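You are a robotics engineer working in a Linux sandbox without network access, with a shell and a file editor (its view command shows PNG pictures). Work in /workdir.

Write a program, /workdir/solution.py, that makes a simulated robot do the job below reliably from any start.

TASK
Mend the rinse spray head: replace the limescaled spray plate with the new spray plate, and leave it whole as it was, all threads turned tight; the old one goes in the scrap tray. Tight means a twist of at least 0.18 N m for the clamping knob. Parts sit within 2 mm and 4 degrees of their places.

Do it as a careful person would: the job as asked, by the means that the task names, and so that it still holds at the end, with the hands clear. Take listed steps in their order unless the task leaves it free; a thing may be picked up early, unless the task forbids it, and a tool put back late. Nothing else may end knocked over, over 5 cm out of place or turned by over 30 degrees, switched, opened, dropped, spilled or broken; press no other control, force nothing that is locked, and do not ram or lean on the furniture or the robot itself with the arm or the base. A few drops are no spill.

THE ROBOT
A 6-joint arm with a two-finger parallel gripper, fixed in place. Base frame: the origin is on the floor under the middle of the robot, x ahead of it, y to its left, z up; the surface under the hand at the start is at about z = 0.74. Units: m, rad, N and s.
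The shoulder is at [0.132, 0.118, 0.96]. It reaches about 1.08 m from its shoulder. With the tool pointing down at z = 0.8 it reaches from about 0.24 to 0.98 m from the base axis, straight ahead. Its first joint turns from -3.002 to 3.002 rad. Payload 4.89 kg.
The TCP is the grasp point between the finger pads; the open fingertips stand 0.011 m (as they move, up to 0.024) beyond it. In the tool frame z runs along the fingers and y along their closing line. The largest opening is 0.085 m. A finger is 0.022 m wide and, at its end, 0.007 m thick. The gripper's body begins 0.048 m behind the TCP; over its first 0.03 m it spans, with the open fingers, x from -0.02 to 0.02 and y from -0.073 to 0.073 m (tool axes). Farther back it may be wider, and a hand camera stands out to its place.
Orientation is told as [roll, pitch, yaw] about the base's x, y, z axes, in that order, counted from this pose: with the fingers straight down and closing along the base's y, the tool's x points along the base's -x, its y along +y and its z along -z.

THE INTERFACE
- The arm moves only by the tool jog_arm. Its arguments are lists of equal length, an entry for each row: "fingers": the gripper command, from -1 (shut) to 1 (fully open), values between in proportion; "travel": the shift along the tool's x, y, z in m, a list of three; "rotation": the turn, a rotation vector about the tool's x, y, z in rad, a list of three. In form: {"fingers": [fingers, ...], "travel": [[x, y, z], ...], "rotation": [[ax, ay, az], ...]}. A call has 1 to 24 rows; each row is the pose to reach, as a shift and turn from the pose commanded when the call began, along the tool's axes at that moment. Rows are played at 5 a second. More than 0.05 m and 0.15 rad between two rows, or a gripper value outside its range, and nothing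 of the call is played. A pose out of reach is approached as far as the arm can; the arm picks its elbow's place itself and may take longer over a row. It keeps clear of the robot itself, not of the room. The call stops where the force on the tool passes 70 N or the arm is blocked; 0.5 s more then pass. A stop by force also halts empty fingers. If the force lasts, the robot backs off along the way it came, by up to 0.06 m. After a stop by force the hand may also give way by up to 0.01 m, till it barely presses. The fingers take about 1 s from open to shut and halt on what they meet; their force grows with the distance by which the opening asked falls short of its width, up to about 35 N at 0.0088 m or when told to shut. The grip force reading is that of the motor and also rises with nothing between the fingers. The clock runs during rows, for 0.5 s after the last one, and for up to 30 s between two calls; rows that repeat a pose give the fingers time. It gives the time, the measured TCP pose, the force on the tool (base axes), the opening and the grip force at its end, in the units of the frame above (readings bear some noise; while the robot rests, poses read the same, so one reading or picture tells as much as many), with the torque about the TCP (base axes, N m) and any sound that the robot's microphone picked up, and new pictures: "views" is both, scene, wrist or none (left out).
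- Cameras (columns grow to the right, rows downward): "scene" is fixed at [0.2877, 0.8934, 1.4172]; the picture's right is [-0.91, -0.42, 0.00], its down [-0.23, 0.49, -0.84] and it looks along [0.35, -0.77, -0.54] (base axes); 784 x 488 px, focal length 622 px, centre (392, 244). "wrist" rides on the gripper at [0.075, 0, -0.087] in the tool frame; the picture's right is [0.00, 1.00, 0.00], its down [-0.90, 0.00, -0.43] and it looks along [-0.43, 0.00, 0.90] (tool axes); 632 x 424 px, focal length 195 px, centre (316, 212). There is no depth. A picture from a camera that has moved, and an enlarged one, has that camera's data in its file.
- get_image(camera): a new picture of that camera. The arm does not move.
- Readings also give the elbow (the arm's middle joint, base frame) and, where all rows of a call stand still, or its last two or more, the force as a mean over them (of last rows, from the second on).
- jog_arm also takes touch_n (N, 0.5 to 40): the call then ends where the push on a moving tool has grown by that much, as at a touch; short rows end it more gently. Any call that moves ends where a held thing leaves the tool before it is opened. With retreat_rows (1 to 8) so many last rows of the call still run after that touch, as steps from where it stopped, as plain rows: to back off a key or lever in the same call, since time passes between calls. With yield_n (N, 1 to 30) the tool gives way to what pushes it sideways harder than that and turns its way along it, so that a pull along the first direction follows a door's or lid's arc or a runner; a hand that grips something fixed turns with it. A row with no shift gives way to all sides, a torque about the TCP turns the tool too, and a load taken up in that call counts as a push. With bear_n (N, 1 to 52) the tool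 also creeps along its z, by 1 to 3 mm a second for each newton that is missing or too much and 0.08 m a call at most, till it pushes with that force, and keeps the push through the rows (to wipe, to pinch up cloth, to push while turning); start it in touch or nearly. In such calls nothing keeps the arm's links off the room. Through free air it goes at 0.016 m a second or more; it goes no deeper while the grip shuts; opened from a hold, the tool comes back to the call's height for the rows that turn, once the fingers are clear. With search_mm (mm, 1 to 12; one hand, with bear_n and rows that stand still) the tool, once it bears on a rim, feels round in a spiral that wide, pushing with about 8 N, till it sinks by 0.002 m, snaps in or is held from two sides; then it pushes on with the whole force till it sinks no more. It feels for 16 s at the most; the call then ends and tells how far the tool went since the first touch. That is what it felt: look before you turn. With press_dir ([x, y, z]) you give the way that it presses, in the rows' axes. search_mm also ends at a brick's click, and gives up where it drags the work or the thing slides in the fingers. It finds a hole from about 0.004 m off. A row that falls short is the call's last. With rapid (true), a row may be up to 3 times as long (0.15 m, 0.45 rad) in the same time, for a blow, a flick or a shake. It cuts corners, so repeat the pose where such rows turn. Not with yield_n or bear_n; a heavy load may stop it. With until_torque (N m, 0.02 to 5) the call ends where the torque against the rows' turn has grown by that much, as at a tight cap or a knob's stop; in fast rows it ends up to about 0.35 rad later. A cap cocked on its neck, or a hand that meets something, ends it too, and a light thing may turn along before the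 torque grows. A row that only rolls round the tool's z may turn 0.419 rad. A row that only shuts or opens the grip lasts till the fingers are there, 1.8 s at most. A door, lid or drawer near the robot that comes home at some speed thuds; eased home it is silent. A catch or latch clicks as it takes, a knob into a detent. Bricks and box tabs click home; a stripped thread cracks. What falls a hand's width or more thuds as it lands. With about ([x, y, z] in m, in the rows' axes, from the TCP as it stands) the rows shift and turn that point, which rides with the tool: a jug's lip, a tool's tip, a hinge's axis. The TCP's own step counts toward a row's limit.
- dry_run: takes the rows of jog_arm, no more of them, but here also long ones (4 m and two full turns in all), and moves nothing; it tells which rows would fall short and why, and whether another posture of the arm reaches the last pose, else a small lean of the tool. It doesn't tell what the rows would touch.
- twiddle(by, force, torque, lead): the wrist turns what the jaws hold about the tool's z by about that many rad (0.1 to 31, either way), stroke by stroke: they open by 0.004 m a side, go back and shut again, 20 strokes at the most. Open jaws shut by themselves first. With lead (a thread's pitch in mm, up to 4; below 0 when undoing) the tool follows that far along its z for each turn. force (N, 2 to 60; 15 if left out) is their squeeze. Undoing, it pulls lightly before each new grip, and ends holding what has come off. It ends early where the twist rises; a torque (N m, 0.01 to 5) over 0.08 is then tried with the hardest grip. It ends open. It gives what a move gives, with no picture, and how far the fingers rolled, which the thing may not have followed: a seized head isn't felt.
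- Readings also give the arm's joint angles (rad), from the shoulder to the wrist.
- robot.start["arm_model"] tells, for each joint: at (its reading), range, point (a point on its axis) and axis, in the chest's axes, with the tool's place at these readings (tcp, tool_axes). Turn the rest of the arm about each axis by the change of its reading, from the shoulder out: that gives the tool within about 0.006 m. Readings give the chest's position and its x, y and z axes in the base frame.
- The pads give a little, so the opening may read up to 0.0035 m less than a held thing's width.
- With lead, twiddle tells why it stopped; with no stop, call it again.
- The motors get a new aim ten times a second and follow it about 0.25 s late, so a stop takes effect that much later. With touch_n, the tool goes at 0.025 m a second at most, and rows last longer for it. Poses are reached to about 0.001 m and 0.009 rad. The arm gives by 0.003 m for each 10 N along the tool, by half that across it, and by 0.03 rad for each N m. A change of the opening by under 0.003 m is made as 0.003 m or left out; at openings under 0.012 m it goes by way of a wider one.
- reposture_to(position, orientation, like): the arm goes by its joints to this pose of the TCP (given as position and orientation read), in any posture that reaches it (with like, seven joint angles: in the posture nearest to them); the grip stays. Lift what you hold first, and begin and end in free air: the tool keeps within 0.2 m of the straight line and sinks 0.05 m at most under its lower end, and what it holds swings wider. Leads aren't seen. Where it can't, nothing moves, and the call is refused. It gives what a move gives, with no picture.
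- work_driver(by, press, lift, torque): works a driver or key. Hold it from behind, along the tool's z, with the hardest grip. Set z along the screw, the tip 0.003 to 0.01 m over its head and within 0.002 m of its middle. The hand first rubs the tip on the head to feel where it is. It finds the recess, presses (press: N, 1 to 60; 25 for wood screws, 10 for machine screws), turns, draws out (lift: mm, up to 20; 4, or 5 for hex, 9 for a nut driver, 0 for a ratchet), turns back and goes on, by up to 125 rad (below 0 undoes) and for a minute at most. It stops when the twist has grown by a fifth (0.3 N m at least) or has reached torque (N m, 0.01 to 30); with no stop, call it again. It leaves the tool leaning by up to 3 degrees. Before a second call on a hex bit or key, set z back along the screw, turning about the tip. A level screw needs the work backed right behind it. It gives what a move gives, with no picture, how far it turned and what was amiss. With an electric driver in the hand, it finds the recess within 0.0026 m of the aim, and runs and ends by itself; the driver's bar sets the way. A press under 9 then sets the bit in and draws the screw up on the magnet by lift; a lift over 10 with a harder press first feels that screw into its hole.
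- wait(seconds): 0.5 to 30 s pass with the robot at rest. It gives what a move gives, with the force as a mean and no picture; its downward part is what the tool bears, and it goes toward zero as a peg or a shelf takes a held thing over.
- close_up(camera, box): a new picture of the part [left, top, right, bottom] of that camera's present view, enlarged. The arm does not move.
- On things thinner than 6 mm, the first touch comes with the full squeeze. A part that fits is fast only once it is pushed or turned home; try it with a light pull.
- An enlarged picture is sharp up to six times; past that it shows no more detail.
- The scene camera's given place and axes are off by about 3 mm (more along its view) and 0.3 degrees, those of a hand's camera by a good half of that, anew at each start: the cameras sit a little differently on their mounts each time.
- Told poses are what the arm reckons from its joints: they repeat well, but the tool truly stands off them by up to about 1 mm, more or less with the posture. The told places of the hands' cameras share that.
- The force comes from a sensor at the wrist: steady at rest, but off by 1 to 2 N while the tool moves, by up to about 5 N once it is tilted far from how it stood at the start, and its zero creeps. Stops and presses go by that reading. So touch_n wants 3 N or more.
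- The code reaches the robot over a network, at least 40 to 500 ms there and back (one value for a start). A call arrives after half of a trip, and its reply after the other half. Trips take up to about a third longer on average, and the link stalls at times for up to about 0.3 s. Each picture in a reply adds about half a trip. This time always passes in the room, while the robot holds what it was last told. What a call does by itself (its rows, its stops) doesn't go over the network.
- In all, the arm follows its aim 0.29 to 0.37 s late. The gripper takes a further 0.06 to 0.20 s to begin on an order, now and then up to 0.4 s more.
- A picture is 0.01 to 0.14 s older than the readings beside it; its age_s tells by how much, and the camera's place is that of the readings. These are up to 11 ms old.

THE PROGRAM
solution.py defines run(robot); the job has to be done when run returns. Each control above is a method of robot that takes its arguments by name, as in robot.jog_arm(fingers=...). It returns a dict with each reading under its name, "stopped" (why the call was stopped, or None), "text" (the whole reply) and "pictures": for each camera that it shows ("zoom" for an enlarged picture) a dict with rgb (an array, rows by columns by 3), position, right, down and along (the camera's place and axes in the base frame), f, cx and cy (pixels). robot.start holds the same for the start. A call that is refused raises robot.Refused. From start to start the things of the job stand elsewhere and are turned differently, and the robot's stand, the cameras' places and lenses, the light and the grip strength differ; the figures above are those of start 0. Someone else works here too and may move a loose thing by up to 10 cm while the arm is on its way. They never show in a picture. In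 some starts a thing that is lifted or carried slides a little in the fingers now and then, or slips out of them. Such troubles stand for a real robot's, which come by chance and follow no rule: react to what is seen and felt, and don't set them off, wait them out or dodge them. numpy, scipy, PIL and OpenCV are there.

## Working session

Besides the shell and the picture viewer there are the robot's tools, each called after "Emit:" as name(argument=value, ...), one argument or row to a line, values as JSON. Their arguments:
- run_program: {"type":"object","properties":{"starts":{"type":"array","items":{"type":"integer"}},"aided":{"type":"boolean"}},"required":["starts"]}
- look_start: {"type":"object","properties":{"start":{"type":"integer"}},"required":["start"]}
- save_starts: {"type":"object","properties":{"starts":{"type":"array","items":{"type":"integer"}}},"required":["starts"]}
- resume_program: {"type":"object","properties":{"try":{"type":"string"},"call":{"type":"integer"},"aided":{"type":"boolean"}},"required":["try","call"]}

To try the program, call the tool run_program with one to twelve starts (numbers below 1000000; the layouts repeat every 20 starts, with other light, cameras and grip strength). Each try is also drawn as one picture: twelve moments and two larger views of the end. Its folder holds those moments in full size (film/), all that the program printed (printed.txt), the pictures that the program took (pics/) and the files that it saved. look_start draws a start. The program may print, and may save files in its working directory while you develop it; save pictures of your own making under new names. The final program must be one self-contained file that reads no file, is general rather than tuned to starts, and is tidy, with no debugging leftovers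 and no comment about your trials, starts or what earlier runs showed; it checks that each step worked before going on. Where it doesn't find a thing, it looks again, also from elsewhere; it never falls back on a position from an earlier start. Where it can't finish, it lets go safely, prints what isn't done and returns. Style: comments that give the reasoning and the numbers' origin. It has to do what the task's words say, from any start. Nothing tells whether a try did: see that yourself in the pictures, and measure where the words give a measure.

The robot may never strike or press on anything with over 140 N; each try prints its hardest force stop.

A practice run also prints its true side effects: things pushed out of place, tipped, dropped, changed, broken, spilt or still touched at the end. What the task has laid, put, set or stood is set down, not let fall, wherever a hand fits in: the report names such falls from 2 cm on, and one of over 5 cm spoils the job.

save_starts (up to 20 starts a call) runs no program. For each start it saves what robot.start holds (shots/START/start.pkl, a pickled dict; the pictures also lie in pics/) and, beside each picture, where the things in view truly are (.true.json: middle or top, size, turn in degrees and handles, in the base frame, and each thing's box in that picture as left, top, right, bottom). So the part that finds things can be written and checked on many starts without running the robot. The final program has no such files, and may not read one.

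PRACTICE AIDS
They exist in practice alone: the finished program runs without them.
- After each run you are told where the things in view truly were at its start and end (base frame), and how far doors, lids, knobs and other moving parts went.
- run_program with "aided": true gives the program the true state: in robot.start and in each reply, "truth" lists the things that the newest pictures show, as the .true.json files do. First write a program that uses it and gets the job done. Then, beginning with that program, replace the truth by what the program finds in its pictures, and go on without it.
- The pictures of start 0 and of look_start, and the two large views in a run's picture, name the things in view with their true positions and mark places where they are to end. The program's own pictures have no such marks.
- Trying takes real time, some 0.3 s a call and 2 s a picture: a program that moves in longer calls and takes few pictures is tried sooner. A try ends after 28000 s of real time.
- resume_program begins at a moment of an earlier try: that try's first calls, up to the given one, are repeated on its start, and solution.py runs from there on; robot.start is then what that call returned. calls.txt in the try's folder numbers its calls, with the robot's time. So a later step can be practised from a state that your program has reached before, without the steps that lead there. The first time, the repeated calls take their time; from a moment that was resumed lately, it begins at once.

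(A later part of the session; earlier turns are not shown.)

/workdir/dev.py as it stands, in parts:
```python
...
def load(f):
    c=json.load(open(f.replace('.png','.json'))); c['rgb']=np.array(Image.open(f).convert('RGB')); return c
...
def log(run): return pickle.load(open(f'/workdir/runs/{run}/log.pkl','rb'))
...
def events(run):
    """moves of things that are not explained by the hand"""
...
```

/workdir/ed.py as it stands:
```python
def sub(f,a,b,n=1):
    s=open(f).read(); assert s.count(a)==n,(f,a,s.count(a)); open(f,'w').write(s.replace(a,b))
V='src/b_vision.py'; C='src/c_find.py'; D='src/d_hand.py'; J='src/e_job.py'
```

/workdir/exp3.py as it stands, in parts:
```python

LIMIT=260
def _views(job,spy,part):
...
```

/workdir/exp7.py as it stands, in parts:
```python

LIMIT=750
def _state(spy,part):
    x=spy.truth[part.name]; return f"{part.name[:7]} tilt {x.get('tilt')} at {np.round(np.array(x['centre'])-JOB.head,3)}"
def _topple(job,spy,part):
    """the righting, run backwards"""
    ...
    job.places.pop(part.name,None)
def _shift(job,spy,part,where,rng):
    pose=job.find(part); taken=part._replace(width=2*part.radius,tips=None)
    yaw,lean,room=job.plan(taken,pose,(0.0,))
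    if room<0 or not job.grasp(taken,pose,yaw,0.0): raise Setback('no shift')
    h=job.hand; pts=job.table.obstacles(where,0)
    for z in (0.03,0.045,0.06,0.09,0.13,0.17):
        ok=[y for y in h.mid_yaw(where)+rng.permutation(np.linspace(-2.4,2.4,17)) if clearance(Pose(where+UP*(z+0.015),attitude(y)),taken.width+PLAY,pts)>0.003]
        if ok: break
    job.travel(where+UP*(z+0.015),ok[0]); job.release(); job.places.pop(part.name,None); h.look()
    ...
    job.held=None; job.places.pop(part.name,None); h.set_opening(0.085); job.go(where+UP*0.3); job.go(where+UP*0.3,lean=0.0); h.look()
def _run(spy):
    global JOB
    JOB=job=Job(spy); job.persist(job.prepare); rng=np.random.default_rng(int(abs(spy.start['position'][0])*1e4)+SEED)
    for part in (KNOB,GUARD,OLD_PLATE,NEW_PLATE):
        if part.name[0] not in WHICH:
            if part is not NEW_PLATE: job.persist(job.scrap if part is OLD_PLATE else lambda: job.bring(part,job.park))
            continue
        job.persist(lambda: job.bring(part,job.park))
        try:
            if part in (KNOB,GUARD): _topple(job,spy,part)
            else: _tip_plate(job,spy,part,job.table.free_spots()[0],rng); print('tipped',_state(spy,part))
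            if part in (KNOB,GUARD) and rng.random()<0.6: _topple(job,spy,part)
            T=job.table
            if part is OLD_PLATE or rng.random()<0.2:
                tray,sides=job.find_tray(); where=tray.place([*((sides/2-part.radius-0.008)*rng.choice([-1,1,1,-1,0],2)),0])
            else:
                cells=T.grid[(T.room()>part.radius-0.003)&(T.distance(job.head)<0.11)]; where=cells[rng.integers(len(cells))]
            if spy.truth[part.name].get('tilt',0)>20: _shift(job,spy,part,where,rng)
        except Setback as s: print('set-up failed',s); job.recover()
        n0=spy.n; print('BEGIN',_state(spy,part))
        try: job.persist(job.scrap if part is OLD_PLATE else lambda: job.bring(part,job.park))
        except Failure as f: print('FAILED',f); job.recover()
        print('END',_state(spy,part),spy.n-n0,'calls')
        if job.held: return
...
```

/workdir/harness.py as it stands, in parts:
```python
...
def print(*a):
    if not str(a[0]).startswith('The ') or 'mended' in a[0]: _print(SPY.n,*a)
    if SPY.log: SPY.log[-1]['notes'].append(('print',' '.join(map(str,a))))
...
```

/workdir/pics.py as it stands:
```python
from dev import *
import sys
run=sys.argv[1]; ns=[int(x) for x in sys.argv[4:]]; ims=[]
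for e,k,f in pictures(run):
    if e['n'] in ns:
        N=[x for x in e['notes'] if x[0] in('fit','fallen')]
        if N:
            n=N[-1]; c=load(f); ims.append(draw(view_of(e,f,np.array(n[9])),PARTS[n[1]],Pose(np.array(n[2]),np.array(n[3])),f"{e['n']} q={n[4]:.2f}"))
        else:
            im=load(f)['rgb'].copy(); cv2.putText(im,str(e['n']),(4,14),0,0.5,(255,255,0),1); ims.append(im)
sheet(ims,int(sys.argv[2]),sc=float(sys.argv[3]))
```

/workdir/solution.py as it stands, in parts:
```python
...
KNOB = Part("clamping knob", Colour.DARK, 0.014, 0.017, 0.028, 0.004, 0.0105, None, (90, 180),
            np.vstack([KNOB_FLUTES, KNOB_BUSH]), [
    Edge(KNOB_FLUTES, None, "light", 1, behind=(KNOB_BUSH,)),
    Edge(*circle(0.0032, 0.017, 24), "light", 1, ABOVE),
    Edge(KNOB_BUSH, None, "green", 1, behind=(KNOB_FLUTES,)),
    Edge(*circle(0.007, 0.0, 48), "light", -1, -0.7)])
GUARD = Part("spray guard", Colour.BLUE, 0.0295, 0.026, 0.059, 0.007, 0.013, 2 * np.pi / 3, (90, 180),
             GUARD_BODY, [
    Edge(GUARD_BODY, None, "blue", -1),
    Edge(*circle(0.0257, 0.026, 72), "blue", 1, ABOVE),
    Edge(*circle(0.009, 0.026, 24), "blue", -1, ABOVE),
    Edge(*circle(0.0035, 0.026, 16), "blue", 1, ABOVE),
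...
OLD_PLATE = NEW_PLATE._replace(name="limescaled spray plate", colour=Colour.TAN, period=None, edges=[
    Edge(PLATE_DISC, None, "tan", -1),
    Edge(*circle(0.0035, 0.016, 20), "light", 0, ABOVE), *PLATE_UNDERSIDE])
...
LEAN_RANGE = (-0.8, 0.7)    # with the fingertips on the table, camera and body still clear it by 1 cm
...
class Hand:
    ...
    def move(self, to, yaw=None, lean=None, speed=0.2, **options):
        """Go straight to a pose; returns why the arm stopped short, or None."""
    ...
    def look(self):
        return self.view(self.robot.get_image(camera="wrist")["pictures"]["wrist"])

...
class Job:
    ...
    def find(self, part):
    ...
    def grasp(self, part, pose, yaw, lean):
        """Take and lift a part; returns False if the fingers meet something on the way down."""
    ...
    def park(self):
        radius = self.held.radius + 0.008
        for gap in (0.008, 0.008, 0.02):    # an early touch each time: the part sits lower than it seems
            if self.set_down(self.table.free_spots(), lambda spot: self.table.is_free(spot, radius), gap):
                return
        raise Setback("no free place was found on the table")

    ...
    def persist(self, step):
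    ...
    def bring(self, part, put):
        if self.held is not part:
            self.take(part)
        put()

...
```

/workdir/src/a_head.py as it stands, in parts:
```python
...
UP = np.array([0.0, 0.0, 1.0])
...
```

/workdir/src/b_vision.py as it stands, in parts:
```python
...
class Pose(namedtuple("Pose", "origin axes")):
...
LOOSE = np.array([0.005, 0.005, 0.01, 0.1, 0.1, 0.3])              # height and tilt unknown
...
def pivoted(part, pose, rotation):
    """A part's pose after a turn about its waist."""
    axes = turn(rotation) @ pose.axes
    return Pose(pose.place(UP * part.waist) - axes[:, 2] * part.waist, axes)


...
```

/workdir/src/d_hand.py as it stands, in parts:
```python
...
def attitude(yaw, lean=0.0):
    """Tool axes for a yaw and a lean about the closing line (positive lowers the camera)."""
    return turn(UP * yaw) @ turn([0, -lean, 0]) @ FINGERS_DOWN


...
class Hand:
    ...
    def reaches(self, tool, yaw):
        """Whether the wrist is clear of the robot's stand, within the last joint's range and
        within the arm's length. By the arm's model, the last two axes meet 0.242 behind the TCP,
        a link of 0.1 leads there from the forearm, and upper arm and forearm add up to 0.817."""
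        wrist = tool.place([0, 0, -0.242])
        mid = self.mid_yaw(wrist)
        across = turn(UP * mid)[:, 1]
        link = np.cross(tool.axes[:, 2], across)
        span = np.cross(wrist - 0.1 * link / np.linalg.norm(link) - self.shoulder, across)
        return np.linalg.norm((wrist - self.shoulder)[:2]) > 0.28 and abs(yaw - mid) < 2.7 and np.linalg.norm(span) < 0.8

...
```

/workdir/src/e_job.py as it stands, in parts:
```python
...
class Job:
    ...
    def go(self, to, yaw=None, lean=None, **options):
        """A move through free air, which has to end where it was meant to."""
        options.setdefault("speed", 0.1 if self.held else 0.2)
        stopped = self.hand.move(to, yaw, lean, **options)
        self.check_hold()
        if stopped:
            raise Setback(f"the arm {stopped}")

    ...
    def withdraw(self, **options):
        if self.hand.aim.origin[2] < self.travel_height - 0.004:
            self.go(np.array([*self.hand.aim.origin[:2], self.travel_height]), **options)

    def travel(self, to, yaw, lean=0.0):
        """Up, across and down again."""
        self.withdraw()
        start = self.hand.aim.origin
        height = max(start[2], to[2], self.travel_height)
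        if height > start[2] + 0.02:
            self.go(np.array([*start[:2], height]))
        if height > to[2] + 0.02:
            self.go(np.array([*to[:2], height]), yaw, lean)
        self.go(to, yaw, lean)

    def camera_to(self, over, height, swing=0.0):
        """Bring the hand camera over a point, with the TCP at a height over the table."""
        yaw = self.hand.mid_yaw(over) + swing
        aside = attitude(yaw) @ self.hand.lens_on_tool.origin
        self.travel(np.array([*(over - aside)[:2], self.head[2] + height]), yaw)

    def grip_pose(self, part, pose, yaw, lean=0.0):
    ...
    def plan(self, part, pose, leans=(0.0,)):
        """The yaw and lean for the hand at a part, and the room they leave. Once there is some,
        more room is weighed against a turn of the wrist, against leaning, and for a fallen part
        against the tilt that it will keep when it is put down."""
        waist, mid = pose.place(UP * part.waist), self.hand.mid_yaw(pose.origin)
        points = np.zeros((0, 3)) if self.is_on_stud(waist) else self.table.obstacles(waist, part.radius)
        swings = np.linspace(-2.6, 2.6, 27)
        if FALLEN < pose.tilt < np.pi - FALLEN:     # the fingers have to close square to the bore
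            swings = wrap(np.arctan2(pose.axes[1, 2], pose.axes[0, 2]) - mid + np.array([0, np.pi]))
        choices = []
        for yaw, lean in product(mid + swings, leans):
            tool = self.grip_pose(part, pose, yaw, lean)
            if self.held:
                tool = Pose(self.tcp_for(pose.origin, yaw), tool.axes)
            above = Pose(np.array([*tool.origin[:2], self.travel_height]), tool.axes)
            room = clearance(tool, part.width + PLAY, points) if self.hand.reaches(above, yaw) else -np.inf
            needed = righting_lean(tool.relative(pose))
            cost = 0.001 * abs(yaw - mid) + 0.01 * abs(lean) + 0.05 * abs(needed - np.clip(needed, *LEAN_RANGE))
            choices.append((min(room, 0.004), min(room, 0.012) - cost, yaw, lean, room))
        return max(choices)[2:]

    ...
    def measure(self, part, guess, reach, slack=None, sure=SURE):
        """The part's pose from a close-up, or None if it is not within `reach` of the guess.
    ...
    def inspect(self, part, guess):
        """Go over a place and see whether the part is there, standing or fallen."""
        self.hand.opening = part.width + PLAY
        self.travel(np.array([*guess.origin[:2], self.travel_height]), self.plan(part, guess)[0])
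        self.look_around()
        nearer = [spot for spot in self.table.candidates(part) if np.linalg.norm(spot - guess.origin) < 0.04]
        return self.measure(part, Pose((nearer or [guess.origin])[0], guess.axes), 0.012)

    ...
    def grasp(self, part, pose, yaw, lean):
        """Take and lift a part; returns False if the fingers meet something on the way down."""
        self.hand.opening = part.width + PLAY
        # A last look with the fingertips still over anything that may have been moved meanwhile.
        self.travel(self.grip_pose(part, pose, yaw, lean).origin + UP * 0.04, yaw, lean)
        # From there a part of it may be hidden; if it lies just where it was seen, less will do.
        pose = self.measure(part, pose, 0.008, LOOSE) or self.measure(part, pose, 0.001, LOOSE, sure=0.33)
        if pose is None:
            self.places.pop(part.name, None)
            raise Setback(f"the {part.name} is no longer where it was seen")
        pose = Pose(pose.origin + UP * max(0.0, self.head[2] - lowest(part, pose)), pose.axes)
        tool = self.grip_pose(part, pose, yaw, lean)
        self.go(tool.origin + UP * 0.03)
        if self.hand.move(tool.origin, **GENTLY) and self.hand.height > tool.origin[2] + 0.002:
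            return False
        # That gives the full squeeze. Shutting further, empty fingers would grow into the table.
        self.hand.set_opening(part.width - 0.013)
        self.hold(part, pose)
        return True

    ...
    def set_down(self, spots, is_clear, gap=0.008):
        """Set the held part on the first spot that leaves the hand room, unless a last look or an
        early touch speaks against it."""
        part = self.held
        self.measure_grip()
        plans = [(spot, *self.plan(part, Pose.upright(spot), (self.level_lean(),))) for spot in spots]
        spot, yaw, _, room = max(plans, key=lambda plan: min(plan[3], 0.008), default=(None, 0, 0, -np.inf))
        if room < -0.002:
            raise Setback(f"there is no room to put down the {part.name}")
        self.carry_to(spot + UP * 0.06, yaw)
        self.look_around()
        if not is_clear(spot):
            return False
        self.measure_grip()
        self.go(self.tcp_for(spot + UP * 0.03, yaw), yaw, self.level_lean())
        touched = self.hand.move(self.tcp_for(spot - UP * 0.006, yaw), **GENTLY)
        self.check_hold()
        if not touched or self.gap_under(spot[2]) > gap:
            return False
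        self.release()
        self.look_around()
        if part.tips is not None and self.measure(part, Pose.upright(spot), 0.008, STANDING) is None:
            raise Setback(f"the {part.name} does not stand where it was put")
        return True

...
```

Emit:
run_program(
  starts=[100,101,103,105,114,116],
  aided=true,
)

```text
start 100: the program ran to its end; ended at 831 s after 450 calls; force stops 0; side effects: none; picture: runs/020_start100/film.png
truly, at the start (base frame, m): new spray plate middle [0.511, 0.362, 0.748], turned -74.0 degrees; spray guard middle [0.595, 0.305, 0.866], turned -90.0 degrees; clamping knob middle [0.595, 0.305, 0.887], turned -90.0 degrees; limescaled spray plate middle [0.595, 0.305, 0.863], turned -90.0 degrees; scrap tray top [0.743, 0.29, 0.744], turned 88.0 degrees
truly, at the end (base frame, m): new spray plate middle [0.511, 0.362, 0.748], turned -74.0 degrees; spray guard middle [0.482, 0.267, 0.77], turned 76.0 degrees; clamping knob middle [0.646, 0.186, 0.748], turned 135.0 degrees; limescaled spray plate middle [0.757, 0.289, 0.752], turned -111.0 degrees; scrap tray top [0.755, 0.29, 0.744], turned 88.0 degrees; scrap tray middle [0.755, 0.29, 0.752], turned 88.0 degrees; spray head leaflet middle [0.929, 0.309, 0.873], turned -90.0 degrees; pan support middle [0.745, -0.12, 0.771], turned -110.0 degrees
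122 BEGIN clampin tilt 90 at [ 0.07  -0.006  0.014]
228 END clampin tilt 0 at [ 0.051 -0.119  0.008] 106 calls
282 set-up failed the spray guard is no longer where it was seen
284 BEGIN spray g tilt 90 at [-0.113 -0.038  0.03 ]
298 Trying again: the spray guard is no longer where it was seen.
314 Trying again: the spray guard is no longer where it was seen.
330 Trying again: the spray guard is no longer where it was seen.
346 Trying again: the spray guard is no longer where it was seen.
362 Trying again: the spray guard is no longer where it was seen.
378 Trying again: the spray guard is no longer where it was seen.
380 FAILED 6 attempts did not succeed
382 END spray g tilt 90 at [-0.113 -0.038  0.03 ] 98 calls
412 set-up failed no tip place
425 BEGIN limesca tilt 0 at [0.001 0.13  0.008]
450 END limesca tilt 0 at [ 0.162 -0.016  0.012] 25 calls

start 101: the program ran to its end; ended at 813 s after 443 calls; force stops 0; side effects: none; picture: runs/020_start101/film.png
truly, at the start (base frame, m): new spray plate middle [0.506, -0.573, 0.748], turned 77.0 degrees; spray guard middle [0.395, -0.595, 0.866], turned -90.0 degrees; clamping knob middle [0.395, -0.595, 0.887], turned -90.0 degrees; limescaled spray plate middle [0.395, -0.595, 0.863], turned -90.0 degrees; scrap tray top [0.47, -0.434, 0.744], turned -88.0 degrees; passage light switch middle [0.864, -0.1, 1.147], turned to -5.0 degrees (shut 5.0, open -5.0)
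truly, at the end (base frame, m): new spray plate middle [0.506, -0.573, 0.748], turned 77.0 degrees; spray guard middle [0.345, -0.715, 0.753], turned 139.0 degrees; clamping knob middle [0.274, -0.645, 0.748], turned -162.0 degrees; limescaled spray plate middle [0.471, -0.434, 0.752], turned -82.0 degrees; scrap tray top [0.47, -0.434, 0.744], turned -88.0 degrees; scrap tray middle [0.47, -0.434, 0.752], turned -88.0 degrees; spray head leaflet middle [0.714, -0.595, 0.873], turned -90.0 degrees
truly, parts that move: passage light switch turns from 5 (shut) to -5 (open) degrees: -5 at the start, -5 to -5 on the way, -5 at the end
123 BEGIN clampin tilt 90 at [-0.152  0.034  0.014]
140 Trying again: the clamping knob is no longer where it was seen.
216 END clampin tilt 0 at [-0.121 -0.05   0.008] 93 calls
280 BEGIN spray g tilt 180 at [0.105 0.177 0.017]
381 END spray g tilt 0 at [-0.05  -0.12   0.013] 101 calls
411 set-up failed the limescaled spray plate has slipped out of the fingers
413 BEGIN limesca tilt 0 at [-0.123  0.048  0.008]
443 END limesca tilt 0 at [0.076 0.161 0.012] 30 calls

start 103: the program ran to its end; ended at 874 s after 464 calls; force stops 0; side effects: spray plate old was dropped, not set down; picture: runs/020_start103/film.png
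truly, at the start (base frame, m): new spray plate middle [0.236, -0.723, 0.748], turned -61.0 degrees; spray guard middle [0.405, -0.595, 0.866], turned -180.0 degrees; clamping knob middle [0.405, -0.595, 0.887], turned -180.0 degrees; limescaled spray plate middle [0.405, -0.595, 0.863], turned -180.0 degrees; scrap tray top [0.369, -0.723, 0.744], turned 67.0 degrees; scrap tray middle [0.369, -0.723, 0.752], turned 67.0 degrees; pan support middle [-0.02, -0.745, 0.771], turned 160.0 degrees
truly, at the end (base frame, m): new spray plate middle [0.236, -0.723, 0.748], turned -61.0 degrees; spray guard middle [0.525, -0.645, 0.753], turned -50.0 degrees; clamping knob middle [0.285, -0.545, 0.748], turned -118.0 degrees; limescaled spray plate middle [0.572, -0.551, 0.748], turned 46.0 degrees; scrap tray top [0.369, -0.723, 0.744], turned 67.0 degrees; spray head leaflet middle [0.405, -0.914, 0.873], turned 180.0 degrees; scrap tray middle [0.369, -0.723, 0.752], turned 67.0 degrees
145 BEGIN clampin tilt 180 at [-0.077 -0.006  0.008]
219 END clampin tilt 0 at [-0.12   0.05   0.008] 74 calls
303 BEGIN spray g tilt 180 at [ 0.09  -0.061  0.013]
403 END spray g tilt 0 at [ 0.12  -0.05   0.013] 100 calls
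441 tipped limesca tilt 0 at [0.167 0.044 0.008]
442 set-up failed the arm fell short of its aim
444 BEGIN limesca tilt 0 at [0.167 0.044 0.008]
445 Trying again: the arm fell short of its aim.
448 Trying again: the arm fell short of its aim.
451 Trying again: the arm fell short of its aim.
454 Trying again: the arm fell short of its aim.
457 Trying again: the arm fell short of its aim.
460 Trying again: the arm fell short of its aim.
462 FAILED 6 attempts did not succeed
464 END limesca tilt 0 at [0.167 0.044 0.008] 20 calls

start 105: the program ran to its end; ended at 1059 s after 466 calls; force stops 0; side effects: none; picture: runs/020_start105/film.png
truly, at the start (base frame, m): new spray plate middle [0.545, 0.059, 0.748], turned -174.0 degrees; spray guard middle [0.595, 0.155, 0.866], turned -90.0 degrees; clamping knob middle [0.595, 0.155, 0.887], turned -90.0 degrees; limescaled spray plate middle [0.595, 0.155, 0.863], turned -90.0 degrees; scrap tray top [0.728, 0.135, 0.744], turned -68.0 degrees; small burner cap middle [0.578, -0.36, 0.747], turned -90.0 degrees; pan support middle [0.745, -0.27, 0.771], turned -110.0 degrees
truly, at the end (base frame, m): new spray plate middle [0.545, 0.059, 0.748], turned -174.0 degrees; spray guard middle [0.645, 0.275, 0.753], turned 75.0 degrees; clamping knob middle [0.545, 0.275, 0.748], turned 64.0 degrees; limescaled spray plate middle [0.729, 0.135, 0.752], turned -88.0 degrees; scrap tray top [0.728, 0.135, 0.744], turned -68.0 degrees; scrap tray middle [0.728, 0.135, 0.752], turned -68.0 degrees; spray head leaflet middle [0.943, 0.159, 0.873], turned -90.0 degrees; pan support middle [0.745, -0.27, 0.771], turned -110.0 degrees
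147 BEGIN clampin tilt 180 at [-0.009 -0.082  0.008]
221 END clampin tilt 0 at [-0.051  0.12   0.008] 74 calls
307 BEGIN spray g tilt 180 at [ 0.029 -0.096  0.013]
404 END spray g tilt 0 at [0.049 0.12  0.013] 97 calls
434 set-up failed the limescaled spray plate has slipped out of the fingers
436 BEGIN limesca tilt 0 at [-0.12   0.06   0.008]
466 END limesca tilt 0 at [ 0.133 -0.02   0.012] 30 calls

start 114: the program ran to its end; ended at 797 s after 441 calls; force stops 0; side effects: spray plate old was dropped, not set down; picture: runs/020_start114/film.png
truly, at the start (base frame, m): new spray plate middle [0.327, -0.805, 0.748], turned -177.0 degrees; spray guard middle [0.355, -0.645, 0.866], turned -180.0 degrees; clamping knob middle [0.355, -0.645, 0.887], turned -180.0 degrees; limescaled spray plate middle [0.355, -0.645, 0.863], turned -180.0 degrees; scrap tray top [0.458, -0.765, 0.744], turned -177.0 degrees; small burner cap middle [-0.16, -0.628, 0.747], turned 180.0 degrees
truly, at the end (base frame, m): new spray plate middle [0.327, -0.805, 0.748], turned -177.0 degrees; spray guard middle [0.235, -0.695, 0.753], turned -44.0 degrees; clamping knob middle [0.235, -0.595, 0.748], turned 109.0 degrees; limescaled spray plate middle [0.39, -0.578, 0.748], turned 2.0 degrees; scrap tray top [0.458, -0.765, 0.744], turned -177.0 degrees; scrap tray middle [0.458, -0.765, 0.752], turned -177.0 degrees; spray head leaflet middle [0.355, -0.964, 0.873], turned 180.0 degrees
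146 BEGIN clampin tilt 180 at [0.045 0.085 0.009]
225 END clampin tilt 0 at [-0.12   0.05   0.009] 79 calls
313 BEGIN spray g tilt 180 at [0.011 0.11  0.014]
381 END spray g tilt 0 at [-0.12  -0.05   0.014] 68 calls
418 tipped limesca tilt 0 at [0.035 0.067 0.009]
419 set-up failed the arm fell short of its aim
421 BEGIN limesca tilt 0 at [0.035 0.067 0.009]
422 Trying again: the arm fell short of its aim.
425 Trying again: the arm fell short of its aim.
428 Trying again: the arm fell short of its aim.
431 Trying again: the arm fell short of its aim.
434 Trying again: the arm fell short of its aim.
437 Trying again: the arm fell short of its aim.
439 FAILED 6 attempts did not succeed
441 END limesca tilt 0 at [0.035 0.067 0.009] 20 calls

start 116: the program ran to its end; ended at 1150 s after 600 calls; force stops 0; side effects: none; picture: runs/020_start116/film.png
truly, at the start (base frame, m): new spray plate middle [0.635, 0.163, 0.748], turned -66.0 degrees; spray guard middle [0.545, 0.255, 0.866], turned -90.0 degrees; clamping knob middle [0.545, 0.255, 0.887], turned -90.0 degrees; limescaled spray plate middle [0.545, 0.255, 0.863], turned -90.0 degrees; scrap tray top [0.686, 0.331, 0.744], turned -101.0 degrees; spray head leaflet middle [0.881, 0.257, 0.873], turned -90.0 degrees; scrap tray middle [0.686, 0.331, 0.752], turned -101.0 degrees; pan support middle [0.695, -0.17, 0.771], turned -110.0 degrees
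truly, at the end (base frame, m): new spray plate middle [0.635, 0.163, 0.748], turned -66.0 degrees; spray guard middle [0.425, 0.206, 0.753], turned -2.0 degrees; clamping knob middle [0.545, 0.125, 0.748], turned -29.0 degrees; limescaled spray plate middle [0.687, 0.331, 0.752], turned 17.0 degrees; scrap tray top [0.686, 0.331, 0.744], turned -101.0 degrees; scrap tray middle [0.686, 0.331, 0.752], turned -101.0 degrees; spray head leaflet middle [0.881, 0.257, 0.873], turned -90.0 degrees
146 BEGIN clampin tilt 180 at [ 0.007 -0.118  0.008]
217 END clampin tilt 0 at [-0.    -0.13   0.008] 71 calls
230 Trying again: the spray guard has slipped out of the fingers.
322 BEGIN spray g tilt 180 at [0.031 0.075 0.013]
410 END spray g tilt 0 at [-0.12  -0.049  0.013] 88 calls
448 tipped limesca tilt 180 at [-0.037  0.175  0.008]
473 BEGIN limesca tilt 180 at [0.105 0.063 0.012]
568 Trying again: the limescaled spray plate has slipped out of the fingers.
600 END limesca tilt 0 at [0.142 0.076 0.012] 127 calls
```

```bash
cd /workdir && F(){ python rep.py f $1 | awk -v a=$2 -v b=$3 '{n=($1=="plan"||$1==">>")?$2:$1} n>=a && n<=b' | cut -c1-150; }; F 020_start100 275 299; F 020_start101 130 140; python rep.py c 020_start103 440 446 | cut -c1-330; python pics.py 020_start100 2 0.8 293 297 298 281
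```

```text
278 find/inspect/measure spray gu fit q=0.07 err [-7.9 -3.7 17.3] tilt 0.1/90 spin -33 inhand [-20.7  -2.  205.6]
278 find/inspect/measure spray gu fallen q=0.65 err [ 0.6  0.3 -3. ] tilt 89.6/90 spin -29 inhand [ -1.    8.5 172.4]
   plan 278 spray [2.596 0.    0.014 1.   ]
281 grasp/measure spray gu fit q=0.24 err [ 1.8  0.3 -3. ] tilt 89.2/90 spin -29 inhand [-10.6   0.3  48.5]
282 grasp/measure spray gu fit q=0.25 err [ 1.9  0.2 -2.7] tilt 89.1/90 spin -29 inhand [-10.5   0.2  48.7]
   >> 282 set-up failed the spray guard is no longer where it was seen
   >> 284 BEGIN spray g tilt 90 at [-0.113 -0.038  0.03 ]
   plan 290 spray [0.    0.    0.016 1.   ]
294 find/inspect/measure spray gu fit q=0.07 err [-7.1 -3.7 17.2] tilt 0.0/90 spin -22 inhand [-19.5  -3.  205.8]
294 find/inspect/measure spray gu fallen q=0.65 err [ 1.3  0.3 -3.3] tilt 89.7/90 spin -29 inhand [  0.2   7.5 172.2]
   >> 294 The spray guard lies tilted by 90 degrees; setting it up.
   plan 294 spray [ 2.595  0.25   0.013 11.   ]
297 pick/grasp/measure spray gu fit q=0.27 err [ 2.8 -0.5 -6.7] tilt 89.9/90 spin -30 inhand [ 2.6 -0.6 46.3]
298 pick/grasp/measure spray gu fit q=0.22 err [-1.2 -0.6  0.9] tilt 86.4/90 spin 51 inhand [-1.2 -0.7 54.8]
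   >> 298 Trying again: the spray guard is no longer where it was seen.
   plan 132 clamp [1.    0.    0.013 1.   ]
136 find/inspect/measure clamping fit q=0.26 err [ 0.3 -1.   5.7] tilt 0.0/90 spin 0 inhand [ -6.9   2.  205.8]
136 find/inspect/measure clamping fallen q=0.95 err [ 0.1 -0.4 -2.3] tilt 90.6/90 spin 0 inhand [-14.8   6.1 189.2]
   >> 136 The clamping knob lies tilted by 91 degrees; setting it up.
   plan 136 clamp [ 1.393  0.1    0.02  11.   ]
139 pick/grasp/measure clamping fit q=0.00 err [-26.2  78.9   0.3] tilt 90.6/90 spin 0 inhand [-6.5  4.3 54.9]
140 pick/grasp/measure clamping fit q=0.00 err [-27.6  74.    0.4] tilt 90.6/90 spin 0 inhand [-6.9 -0.6 55. ]
   >> 140 Trying again: the clamping knob is no longer where it was seen.
440 jog_a  846.0 [0.5243, -0.5455, 1.04] [-0.7, -0.4, -0.4] -0.01 0.0851 j7 2.4   
441 get_i  846.0 [0.5243, -0.5455, 1.04] [-0.7, -0.4, -0.4] -0.01 0.0851 j7 2.4   
442 jog_a camera_to/travel 850.2 [0.387, -0.7993, 1.0372] [0.2, -0.5, 0.3] 0.01 0.0851 j7 0.066   ['out of reach, approached as far as the arm can: row 16 (row 16: joint 3 at its end (1 is at the shoulder); short by 0.01 m and 0.07 rad)']
443 jog_a recover 851.4 [0.387, -0.7989, 1.0376] [0.0, -0.2, 0.1] 0.0 0.0851 j7 0.068   
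444 jog_a recover 852.4 [0.3872, -0.7988, 1.0377] [0.0, -0.4, -0.1] -0.01 0.0851 j7 0.07   
445 jog_a camera_to/travel 853.4 [0.3857, -0.8, 1.0375] [-0.4, -0.3, -0.4] -0.01 0.0851 j7 0.054   ['out of reach, approached as far as the arm can: row 1 (row 1: joint 3 at its end (1 is at the shoulder); short by 0.009 m and 0.052 rad)']
446 jog_a recover 854.6 [0.3858, -0.8, 1.0377] [0.2, -0.1, -0.3] -0.01 0.0851 j7 0.054   
```

View /workdir/my/m.png

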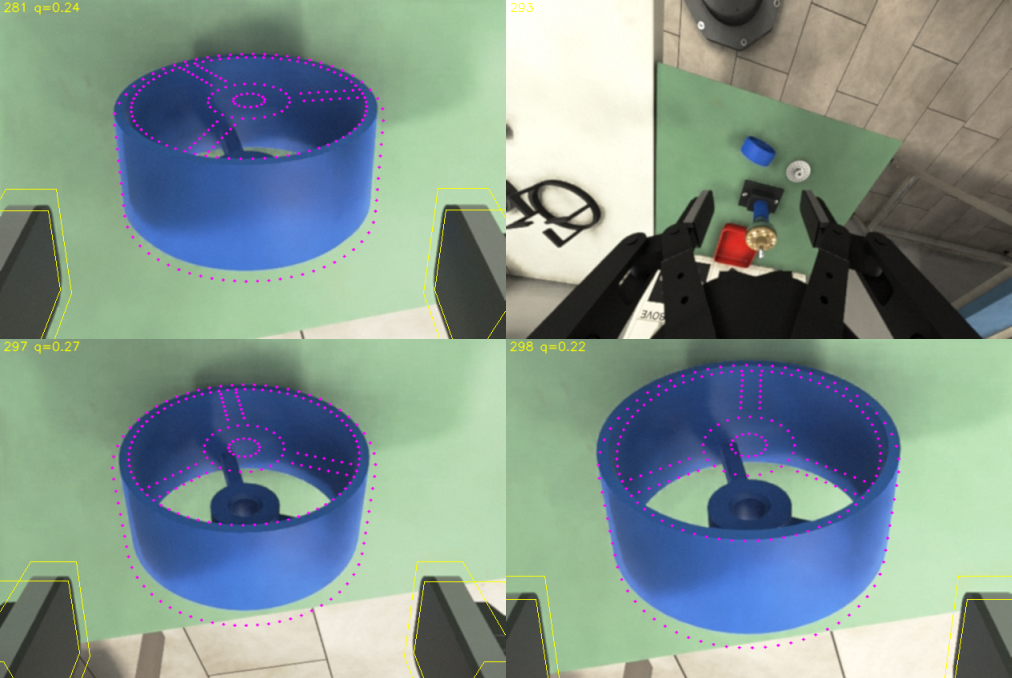

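```bash
cd /workdir && python - <<'E'
import json,glob,numpy as np
for k in range(20):
    T={}
    for f in glob.glob(f'/workdir/shots/{k}/pics/*.true.json'):
        d=json.load(open(f)); d=d if isinstance(d,list) else d.get('things',d)
        for x in d:
            if 'centre' in x: T[x['name']]=np.array(x['centre'])
    print(k,{n[:7]:round(float(np.linalg.norm(T[n][:2]-[0.06,0])),3) for n in ('spray guard','new spray plate','scrap tray') if n in T},end='; ' if k%2==0 else '\n')
E
python - <<'E'
from dev import *
# how far have things been moved by someone else so far?
import os
for r in sorted(os.listdir('runs')):
    if not os.path.exists(f'runs/{r}/log.pkl') or r[:3] not in('009','010','011'): continue
    try:
        for s in events(r):
            if 'scrap' in s.split('t=')[1][:20] or 'new spray' in s: print(r,s[:190])
    except Exception as x: print(r,x)
E
```

```text
0 {'spray g': 0.616, 'new spr': 0.578}; 1 {'spray g': 0.683, 'new spr': 0.726}
2 {'spray g': 0.573, 'new spr': 0.692}; 3 {'spray g': 0.688, 'new spr': 0.744}
4 {'spray g': 0.737, 'new spr': 0.864}; 5 {'spray g': 0.557, 'new spr': 0.489}
6 {'spray g': 0.61, 'new spr': 0.778, 'scrap t': 0.584}; 7 {'spray g': 0.527, 'new spr': 0.5}
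8 {'spray g': 0.573, 'new spr': 0.718}; 9 {'spray g': 0.527, 'new spr': 0.522}
10 {'spray g': 0.642, 'new spr': 0.754, 'scrap t': 0.742}; 11 {'spray g': 0.527, 'new spr': 0.591}
12 {'spray g': 0.593, 'new spr': 0.695}; 13 {'spray g': 0.509, 'new spr': 0.614, 'scrap t': 0.592}
14 {'spray g': 0.709, 'new spr': 0.848}; 15 {'spray g': 0.743, 'new spr': 0.756}
16 {'spray g': 0.548, 'new spr': 0.598, 'scrap t': 0.708}; 17 {'spray g': 0.638, 'new spr': 0.717}
18 {'spray g': 0.573, 'new spr': 0.696}; 19 {'spray g': 0.573, 'new spr': 0.593}
010_start8 141 close_up bring:new s/take/pick/measure t=262.6 new spray  [0.715, 0.294, 0.748]->[0.695, 0.304, 0.748] rel [ 1. -0. 62.]->[18. 14. 62.] tilt 0->0 w=0.0408 
010_start8 142 jog_arm recover t=265.1 new spray  [0.695, 0.304, 0.748]->[0.66, 0.32, 0.748] rel [18. 14. 62.]->[48. 38. 62.] tilt 0->0 w=0.056 
011_start114 145 jog_arm bring:new s/take/pick/hold/withdraw t=255.4 new spray  [0.327, -0.805, 0.748]->[0.333, -0.809, 0.748] rel [-0. -1. 23.]->[ -6.   5. 145.] tilt 0->0 w=0.0 stopped in row 11: the h
011_start117 140 jog_arm bring:new s/take/pick t=277.1 new spray  [0.728, 0.261, 0.748]->[0.735, 0.254, 0.748] rel [ -1.   1. 182.]->[-9. -2. 62.] tilt 0->0 w=0.0384 
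011_start117 141 close_up bring:new s/take/pick/measure t=277.1 new spray  [0.735, 0.254, 0.748]->[0.764, 0.224, 0.748] rel [-9. -2. 62.]->[-50.  -9.  62.] tilt 0->0 w=0.0384 
011_start117 142 jog_arm recover t=279.8 new spray  [0.764, 0.224, 0.748]->[0.773, 0.214, 0.748] rel [-50.  -9.  62.]->[-63. -12.  62.] tilt 0->0 w=0.0536 
011_start118 147 jog_arm bring:new s/mount/thread_on/carry_to/travel t=250.6 new spray  [0.7, 0.272, 0.914]->[0.544, 0.305, 0.908] rel [ 1. -0. 22.]->[ 2.  0. 28.] tilt 0->1 w=0.0165 
```

```bash
cd /workdir && python - <<'E'
from dev import *
import os
out={}
for r in sorted(os.listdir('runs')):
    if not os.path.exists(f'runs/{r}/log.pkl'): continue
    L=log(r); k=int(r.split('start')[1])%20
    if L and 'scrap tray' in L[-1]['truth'] and 'centre' in L[-1]['truth']['scrap tray']: out[k]=round(float(np.linalg.norm(np.array(L[-1]['truth']['scrap tray']['centre'][:2])-[0.06,0])),3)
print(sorted(out.items()))
E
python - <<'E'
from ed import *
sub(J,'''        self.withdraw()
        start = self.hand.aim.origin
        height = max(start[2], to[2], self.travel_height)
        if height > start[2] + 0.02:
            self.go(np.array([*start[:2], height]))
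        if height > to[2] + 0.02:
            self.go(np.array([*to[:2], height]), yaw, lean)
        self.go(to, yaw, lean)
''','''        self.withdraw()
        if to[2] < self.travel_height - 0.02:
            self.go(np.array([*to[:2], self.travel_height]), yaw, lean)
        self.go(to, yaw, lean)

    def hover(self, over, height, yaw):
        """Go over a point for a look, or as near to it as the arm reaches."""
        points = [np.array([*over[:2] * share, height]) for share in np.linspace(1, 0.7, 16)]
        self.travel(next((to for to in points if self.hand.reaches(Pose(to, attitude(yaw)), yaw)), points[0]), yaw)
''')
sub(J,'''        aside = attitude(yaw) @ self.hand.lens_on_tool.origin
        self.travel(np.array([*(over - aside)[:2], self.head[2] + height]), yaw)
''','''        self.hover(over - attitude(yaw) @ self.hand.lens_on_tool.origin, self.head[2] + height, yaw)
''')
sub(J,"        self.travel(np.array([*guess.origin[:2], self.travel_height]), self.plan(part, guess)[0])\n","        self.hover(guess.origin, self.travel_height, self.plan(part, guess)[0])\n")
sub(J,"self.hand.reaches(above, yaw) else -np.inf","self.hand.reaches(above, yaw) else -1.0")
sub(J,"default=(None, 0, 0, -np.inf)","default=(None, 0, 0, -1.0)")
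sub(J,'''        # From there a part of it may be hidden; if it lies just where it was seen, less will do.
        pose = self.measure(part, pose, 0.008, LOOSE) or self.measure(part, pose, 0.001, LOOSE, sure=0.33)
''','''        # From there it may prove to lie the other way round, or be partly hidden.
        pose = (self.measure(part, pose, 0.008, LOOSE)
                or self.measure(part, pivoted(part, pose, UP * np.pi), 0.008, LOOSE)
                or self.measure(part, pose, 0.001, LOOSE, sure=0.33))
''')
sub(D,"np.linalg.norm(span) < 0.8","np.linalg.norm(span) < 0.81")
E
python rep.py e 020_start116 | awk '$1>=440' | cut -c1-230;  python rep.py f 020_start116 | awk '{n=($1=="plan"||$1==">>")?$2:$1} n>=473' | grep -v 'plan.* 1\.  ' | cut -c1-150 | head -60
```

```text
[(0, 0.753), (1, 0.597), (2, 0.72), (3, 0.786), (4, 0.663), (5, 0.682), (6, 0.584), (7, 0.652), (8, 0.677), (9, 0.668), (10, 0.742), (11, 0.677), (12, 0.681), (13, 0.592), (14, 0.862), (15, 0.862), (16, 0.708), (17, 0.813), (18, 0.733), (19, 0.703)]
442 jog_arm  t=859.8 limescaled [0.426, 0.305, 1.013]->[0.447, 0.354, 1.022] rel [ 6.  0. 26.]->[ 5. -0. 26.] tilt 0->58 w=0.0168 
443 jog_arm  t=863.0 limescaled [0.447, 0.354, 1.022]->[0.504, 0.399, 1.044] rel [ 5. -0. 26.]->[ 6.  0. 25.] tilt 58->111 w=0.0168 
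444 jog_arm  t=865.0 limescaled [0.504, 0.399, 1.044]->[0.504, 0.399, 0.933] rel [ 6.  0. 25.]->[ 4.  0. 25.] tilt 111->107 w=0.0164 
445 jog_arm  t=867.3 limescaled [0.504, 0.399, 0.933]->[0.508, 0.43, 0.748] rel [ 4.  0. 25.]->[-179.   -7.   62.] tilt 107->180 w=0.0848 
471 jog_arm release t=918.3 limescaled [0.65, 0.318, 0.783]->[0.65, 0.318, 0.752] rel [-1.  0. 17.]->[-1.  0. 48.] tilt 179->180 w=0.0611 
508 jog_arm scrap/take/pick/park/set_down/carry_to/travel t=984.2 limescaled [0.669, 0.323, 0.928]->[0.501, 0.379, 0.934] rel [-3. -0. 18.]->[-3.  0. 17.] tilt 180->120 w=0.0473 
514 jog_arm scrap/take/pick/park/set_down/release t=993.0 limescaled [0.501, 0.378, 0.759]->[0.509, 0.381, 0.748] rel [-3. -0. 17.]->[-3. -1. 31.] tilt 120->180 w=0.0611 
528 jog_arm scrap/take/pick/park/set_down/carry_to/travel t=1021.7 limescaled [0.509, 0.381, 0.928]->[0.427, 0.313, 0.937] rel [ 6. -0. 18.]->[ 7. -0. 19.] tilt 180->94 w=0.0477 
534 jog_arm scrap/take/pick/park/set_down/release t=1030.3 limescaled [0.427, 0.313, 0.764]->[0.431, 0.335, 0.748] rel [ 7. -0. 18.]->[11. -1. 45.] tilt 94->180 w=0.0615 
550 jog_arm scrap/take/pick/park/set_down/carry_to/travel t=1067.6 limescaled [0.431, 0.336, 0.928]->[0.722, 0.195, 0.937] rel [-7.  0. 18.]->[-7. -0. 18.] tilt 180->94 w=0.0487 
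556 jog_arm scrap/take/pick/park/set_down/release t=1076.5 limescaled [0.722, 0.195, 0.764]->[0.722, 0.168, 0.748] rel [-7. -0. 18.]->[-17.  -8.  47.] tilt 94->180 w=0.0615 
568 jog_arm scrap/take/pick/grasp/hold/withdraw t=1099.9 limescaled [0.722, 0.168, 0.748]->[0.693, 0.247, 0.748] rel [ 7.  0. 18.]->[ 93.  84. 107.] tilt 180->0 w=0.0363 stopped in row 11: the held thing left the tool; the command
591 jog_arm scrap/set_down/carry_to/travel t=1137.3 limescaled [0.693, 0.247, 0.922]->[0.686, 0.33, 0.916] rel [-1. -0. 24.]->[-0. -0. 29.] tilt 0->0 w=0.0164 
   >> 473 BEGIN limesca tilt 180 at [0.105 0.063 0.012]
   plan 481 limes [-1.2  0.   0.   1. ]
485 find/inspect/measure limescal fit q=0.34 err [-3.7 -2.   4.3] tilt 0.0/180 spin 0 inhand [ -2.1  -7.1 206.1]
485 find/inspect/measure limescal fallen q=0.97 err [ 0.2 -0.   0.8] tilt 176.2/180 spin 0 inhand [  2.3  -4.9 186.7]
   >> 485 The limescaled spray plate lies tilted by 176 degrees; setting it up.
   plan 485 limes [ 0.2   -0.35  -0.006 11.   ]
   >> 485 The limescaled spray plate is hemmed in; drawing it clear.
   plan 485 limes [-0.8   0.    0.01  3.  ]
499 find/inspect/measure limescal fit q=0.33 err [-2.8  1.5  4.3] tilt 0.0/180 spin 0 inhand [  3.1   5.5 204.6]
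499 find/inspect/measure limescal fallen q=0.95 err [ 0.2 -0.1  1.5] tilt 176.2/180 spin 0 inhand [  6.6   3.7 185.9]
   >> 499 The limescaled spray plate lies tilted by 176 degrees; setting it up.
   plan 499 limes [ 0.6   -0.35   0.003 11.   ]
502 pick/grasp/measure limescal fit q=1.00 err [-0.1  0.1  0.2] tilt 178.3/180 spin 0 inhand [-13.3   0.5  46.2]
507 park/set_down/measure_grip limescal fit q=0.93 err [0.  0.6 0.4] tilt 177.6/180 spin 0 inhand [ 0.3  0.1 10.7]
511 park/set_down/measure_grip limescal fit q=0.96 err [-0.6 -0.5  1.1] tilt 117.0/120 spin 0 inhand [-0.2  0.2 11.2]
519 find/inspect/measure limescal fit q=0.38 err [-3.5 -1.4  0.2] tilt 0.0/180 spin 0 inhand [-18.1  -2.5 205.3]
519 find/inspect/measure limescal fallen q=0.97 err [0.1 0.1 1.2] tilt 177.8/180 spin 0 inhand [-14.2  -1.1 190.2]
   >> 519 The limescaled spray plate lies tilted by 178 degrees; setting it up.
   plan 519 limes [ 0.     0.7    0.013 11.   ]
522 pick/grasp/measure limescal fit q=0.77 err [-0.2  0.3  0.1] tilt 179.9/180 spin 0 inhand [25.9 -0.  41.4]
527 park/set_down/measure_grip limescal fit q=0.78 err [-0.1  0.3  1.1] tilt 179.9/180 spin 0 inhand [ 1.2 -0.  12.6]
531 park/set_down/measure_grip limescal fit q=0.78 err [ 0.8  0.1 -0.7] tilt 94.3/94 spin 0 inhand [ 2.2  0.3 11.3]
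540 find/inspect/measure limescal fit q=0.40 err [-4.3 -1.3  0.3] tilt 0.0/180 spin 0 inhand [-33.8  -2.1 205.9]
540 find/inspect/measure limescal fallen q=1.00 err [ 0.5  0.2 -0.1] tilt 179.0/180 spin 0 inhand [-29.   -0.7 189.6]
   >> 540 The limescaled spray plate lies tilted by 179 degrees; setting it up.
   plan 540 limes [-2.4   -0.8    0.012 11.   ]
544 pick/grasp/measure limescal fit q=1.00 err [ 0.4 -0.2 -0.3] tilt 179.1/180 spin 0 inhand [-29.4  -0.3  39.6]
549 park/set_down/measure_grip limescal fit q=0.94 err [-0.5 -0.2  0. ] tilt 177.6/180 spin 0 inhand [-1.9  0.1 12.2]
553 park/set_down/measure_grip limescal fit q=0.93 err [0.2 0.8 0.4] tilt 97.5/94 spin 0 inhand [-2.   0.1 12.8]
561 find/inspect/measure limescal fit q=0.32 err [ 0.8 -0.8  0.5] tilt 0.0/180 spin 0 inhand [ 26.3 -23.2 206.2]
561 find/inspect/measure limescal fallen q=1.00 err [ 0.8 -0.9 -0.6] tilt 179.0/180 spin 0 inhand [ 26.4 -23.2 189.1]
   >> 561 The limescaled spray plate lies tilted by 179 degrees; setting it up.
   plan 561 limes [ 0.2   0.7   0.01 11.  ]
564 pick/grasp/measure limescal fit q=0.77 err [ 0.  -0.1  0.4] tilt 179.9/180 spin 0 inhand [26.8  1.2 42.4]
   >> 568 Trying again: the limescaled spray plate has slipped out of the fingers.
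582 find/inspect/measure limescal fit q=1.00 err [ 0.4 -0.8  0. ] tilt 0.0/0 spin 0 inhand [ -1.9  -0.6 205.6]
582 find/inspect/measure limescal fallen q=0.76 err [-2.  -0.8 10.3] tilt 151.0/0 spin 0 inhand [ -0.3  -0.7 200.9]
   plan 582 limes [0.8   0.    0.014 5.   ]
585 pick/grasp/measure limescal fit q=0.98 err [ 0.4 -0.6 -0.9] tilt 0.2/0 spin 0 inhand [-0.2  0.1 69.7]
590 scrap/set_down/measure_grip limescal fit q=1.00 err [ 0.6  0.1 -0.9] tilt 0.3/0 spin 0 inhand [ 0.  -0.1 31.3]
594 scrap/set_down/measure_grip limescal fit q=1.00 err [ 0.1 -0.4 -0.2] tilt 0.4/0 spin 0 inhand [ 0.3 -0.2 37.2]
600 scrap/set_down/measure limescal fit q=1.00 err [ 0.1 -0.1  0.4] tilt 0.0/0 spin 0 inhand [  1.6  -0.4 201.9]
   >> 600 END limesca tilt 0 at [0.142 0.076 0.012] 127 calls
```

```bash
cd /workdir && python - <<'E'
s=open('exp7.py').read()
head=s[:s.index('def _shift')].replace('LIMIT=750','LIMIT=260')
open('exp8.py','w').write(head+'''
def _run(spy):
    global JOB
    JOB=job=Job(spy); job.persist(job.prepare); h=job.hand; part=OLD_PLATE
    F={0:5,5:10,16:18}[min((0,5,16),key=lambda k:np.linalg.norm(job.head[:2]-{0:(0.595,0.305),5:(0.595,0.155),16:(0.545,0.255)}[k]))]
    for p in (KNOB,GUARD): job.persist(lambda: job.bring(p,job.park))
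    job.persist(lambda: _topple(job,spy,part)); h.look(); print(_state(spy,part))
    pose=job.find(part); taken=part._replace(width=2*part.radius,tips=None)
    yaw,lean,room=job.plan(taken,pose,np.linspace(*LEAN_RANGE,11)); print('plan',lean,room,'F',F)
    assert job.grasp(taken,pose,yaw,lean)
    rel=job.release
    def release():
        bore=(h.pose.axes@job.grip.axes[:,2])*[1,1,0]; bore/=np.linalg.norm(bore); h.look(); print('touch',_state(spy,part),h.now['wrist_force'])
        for k in range(5):
            h.move(h.aim.origin-0.004*bore,speed=0.005,bear_n=F,press_dir=(h.aim.axes.T@-UP).tolist()); f=np.array(h.now['wrist_force']); h.look()
            print('drag',_state(spy,part),'along',round(f@bore,1),'up',f[2],h.width,round(h.height,4))
            if spy.truth[part.name]['tilt']<55: break
        rel(); h.look(); print('released',_state(spy,part))
    job.release=release; job.park()
''')
E
cat src/*.py harness.py exp8.py > solution.py; python -c "import ast;ast.parse(open('solution.py').read())"
```

```text
(no output)
```

Emit:
run_program(
  starts=[100,105,116],
  aided=true,
)

```text
start 100: the program ran to its end; ended at 304 s after 173 calls; force stops 0; side effects: none; picture: runs/021_start100/film.png
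truly, at the start (base frame, m): new spray plate middle [0.511, 0.362, 0.748], turned -74.0 degrees; spray guard middle [0.595, 0.305, 0.866], turned -90.0 degrees; clamping knob middle [0.595, 0.305, 0.887], turned -90.0 degrees; limescaled spray plate middle [0.595, 0.305, 0.863], turned -90.0 degrees; scrap tray top [0.743, 0.29, 0.744], turned 88.0 degrees
truly, at the end (base frame, m): new spray plate middle [0.511, 0.362, 0.748], turned -74.0 degrees; spray guard middle [0.475, 0.255, 0.753], turned -92.0 degrees; clamping knob middle [0.595, 0.175, 0.748], turned -177.0 degrees; limescaled spray plate middle [0.546, 0.447, 0.748], turned -96.0 degrees; scrap tray top [0.743, 0.29, 0.744], turned 88.0 degrees; scrap tray middle [0.743, 0.29, 0.752], turned 88.0 degrees; spray head leaflet middle [0.929, 0.309, 0.873], turned -90.0 degrees
111 Trying again: the limescaled spray plate has slipped out of the fingers.
136 limesca tilt 173 at [0.053 0.12  0.009]
143 plan 0.5499999999999998 0.02 F 5
159 touch limesca tilt 102 at [-0.05   0.143  0.023] [3.4, -3.7, -0.2]
161 drag limesca tilt 102 at [-0.046  0.142  0.023] along -1.4 up 4.8 0.0488 0.7729
163 drag limesca tilt 102 at [-0.042  0.142  0.023] along -2.1 up 3.7 0.0488 0.7733
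165 drag limesca tilt 102 at [-0.039  0.141  0.023] along -1.6 up 4.8 0.0488 0.7731
167 drag limesca tilt 102 at [-0.035  0.142  0.023] along -1.8 up 4.6 0.0488 0.7731
169 drag limesca tilt 102 at [-0.031  0.141  0.023] along -1.9 up 4.3 0.0488 0.7732
172 released limesca tilt 180 at [-0.049  0.142  0.008]

start 105: the program crashed; ended at 358 s after 165 calls; force stops 0; side effects: none; picture: runs/021_start105/film.png
truly, at the start (base frame, m): new spray plate middle [0.545, 0.059, 0.748], turned -174.0 degrees; spray guard middle [0.595, 0.155, 0.866], turned -90.0 degrees; clamping knob middle [0.595, 0.155, 0.887], turned -90.0 degrees; limescaled spray plate middle [0.595, 0.155, 0.863], turned -90.0 degrees; scrap tray top [0.728, 0.135, 0.744], turned -68.0 degrees; small burner cap middle [0.578, -0.36, 0.747], turned -90.0 degrees; pan support middle [0.745, -0.27, 0.771], turned -110.0 degrees
truly, at the end (base frame, m): new spray plate middle [0.545, 0.059, 0.748], turned -174.0 degrees; spray guard middle [0.545, 0.275, 0.753], turned -82.0 degrees; clamping knob middle [0.475, 0.205, 0.748], turned -158.0 degrees; limescaled spray plate middle [0.595, 0.156, 0.863], turned -84.0 degrees; scrap tray top [0.728, 0.135, 0.744], turned -68.0 degrees; scrap tray middle [0.728, 0.135, 0.752], turned -68.0 degrees; spray head leaflet middle [0.943, 0.159, 0.873], turned -90.0 degrees
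108 Trying again: the fingers did not close on the limescaled spray plate.
119 Trying again: the fingers did not close on the limescaled spray plate.
130 Trying again: the fingers did not close on the limescaled spray plate.
141 Trying again: the fingers did not close on the limescaled spray plate.
152 Trying again: the fingers did not close on the limescaled spray plate.
163 Trying again: the fingers did not close on the limescaled spray plate.
Traceback (most recent call last):
  File "solution.py", line 1362, in run
    try: _run(spy)
         ~~~~^^^^^
  File "solution.py", line 1397, in _run
    job.persist(lambda: _topple(job,spy,part)); h.look(); print(_state(spy,part))
    ~~~~~~~~~~~^^^^^^^^^^^^^^^^^^^^^^^^^^^^^^^
  File "solution.py", line 1268, in persist
    raise Failure(f"{ATTEMPTS} attempts did not succeed")
<run_path>.Failure: 6 attempts did not succeed

start 116: the program crashed; ended at 314 s after 170 calls; force stops 0; side effects: none; picture: runs/021_start116/film.png
truly, at the start (base frame, m): new spray plate middle [0.635, 0.163, 0.748], turned -66.0 degrees; spray guard middle [0.545, 0.255, 0.866], turned -90.0 degrees; clamping knob middle [0.545, 0.255, 0.887], turned -90.0 degrees; limescaled spray plate middle [0.545, 0.255, 0.863], turned -90.0 degrees; scrap tray top [0.686, 0.331, 0.744], turned -101.0 degrees; spray head leaflet middle [0.881, 0.257, 0.873], turned -90.0 degrees; scrap tray middle [0.686, 0.331, 0.752], turned -101.0 degrees; pan support middle [0.695, -0.17, 0.771], turned -110.0 degrees
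truly, at the end (base frame, m): new spray plate middle [0.635, 0.163, 0.748], turned -66.0 degrees; spray guard middle [0.545, 0.125, 0.753], turned -105.0 degrees; clamping knob middle [0.425, 0.306, 0.748], turned -156.0 degrees; limescaled spray plate middle [0.545, 0.256, 0.863], turned -90.0 degrees; scrap tray top [0.686, 0.331, 0.744], turned -101.0 degrees; scrap tray middle [0.686, 0.331, 0.752], turned -101.0 degrees; spray head leaflet middle [0.881, 0.257, 0.873], turned -90.0 degrees
108 Trying again: the fingers did not close on the limescaled spray plate.
119 Trying again: the fingers did not close on the limescaled spray plate.
131 Trying again: the limescaled spray plate has slipped out of the fingers.
146 Trying again: the fingers did not close on the limescaled spray plate.
157 Trying again: the fingers did not close on the limescaled spray plate.
168 Trying again: the fingers did not close on the limescaled spray plate.
Traceback (most recent call last):
  File "solution.py", line 1362, in run
    try: _run(spy)
         ~~~~^^^^^
  File "solution.py", line 1397, in _run
    job.persist(lambda: _topple(job,spy,part)); h.look(); print(_state(spy,part))
    ~~~~~~~~~~~^^^^^^^^^^^^^^^^^^^^^^^^^^^^^^^
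  File "solution.py", line 1268, in persist
    raise Failure(f"{ATTEMPTS} attempts did not succeed")
<run_path>.Failure: 6 attempts did not succeed
```

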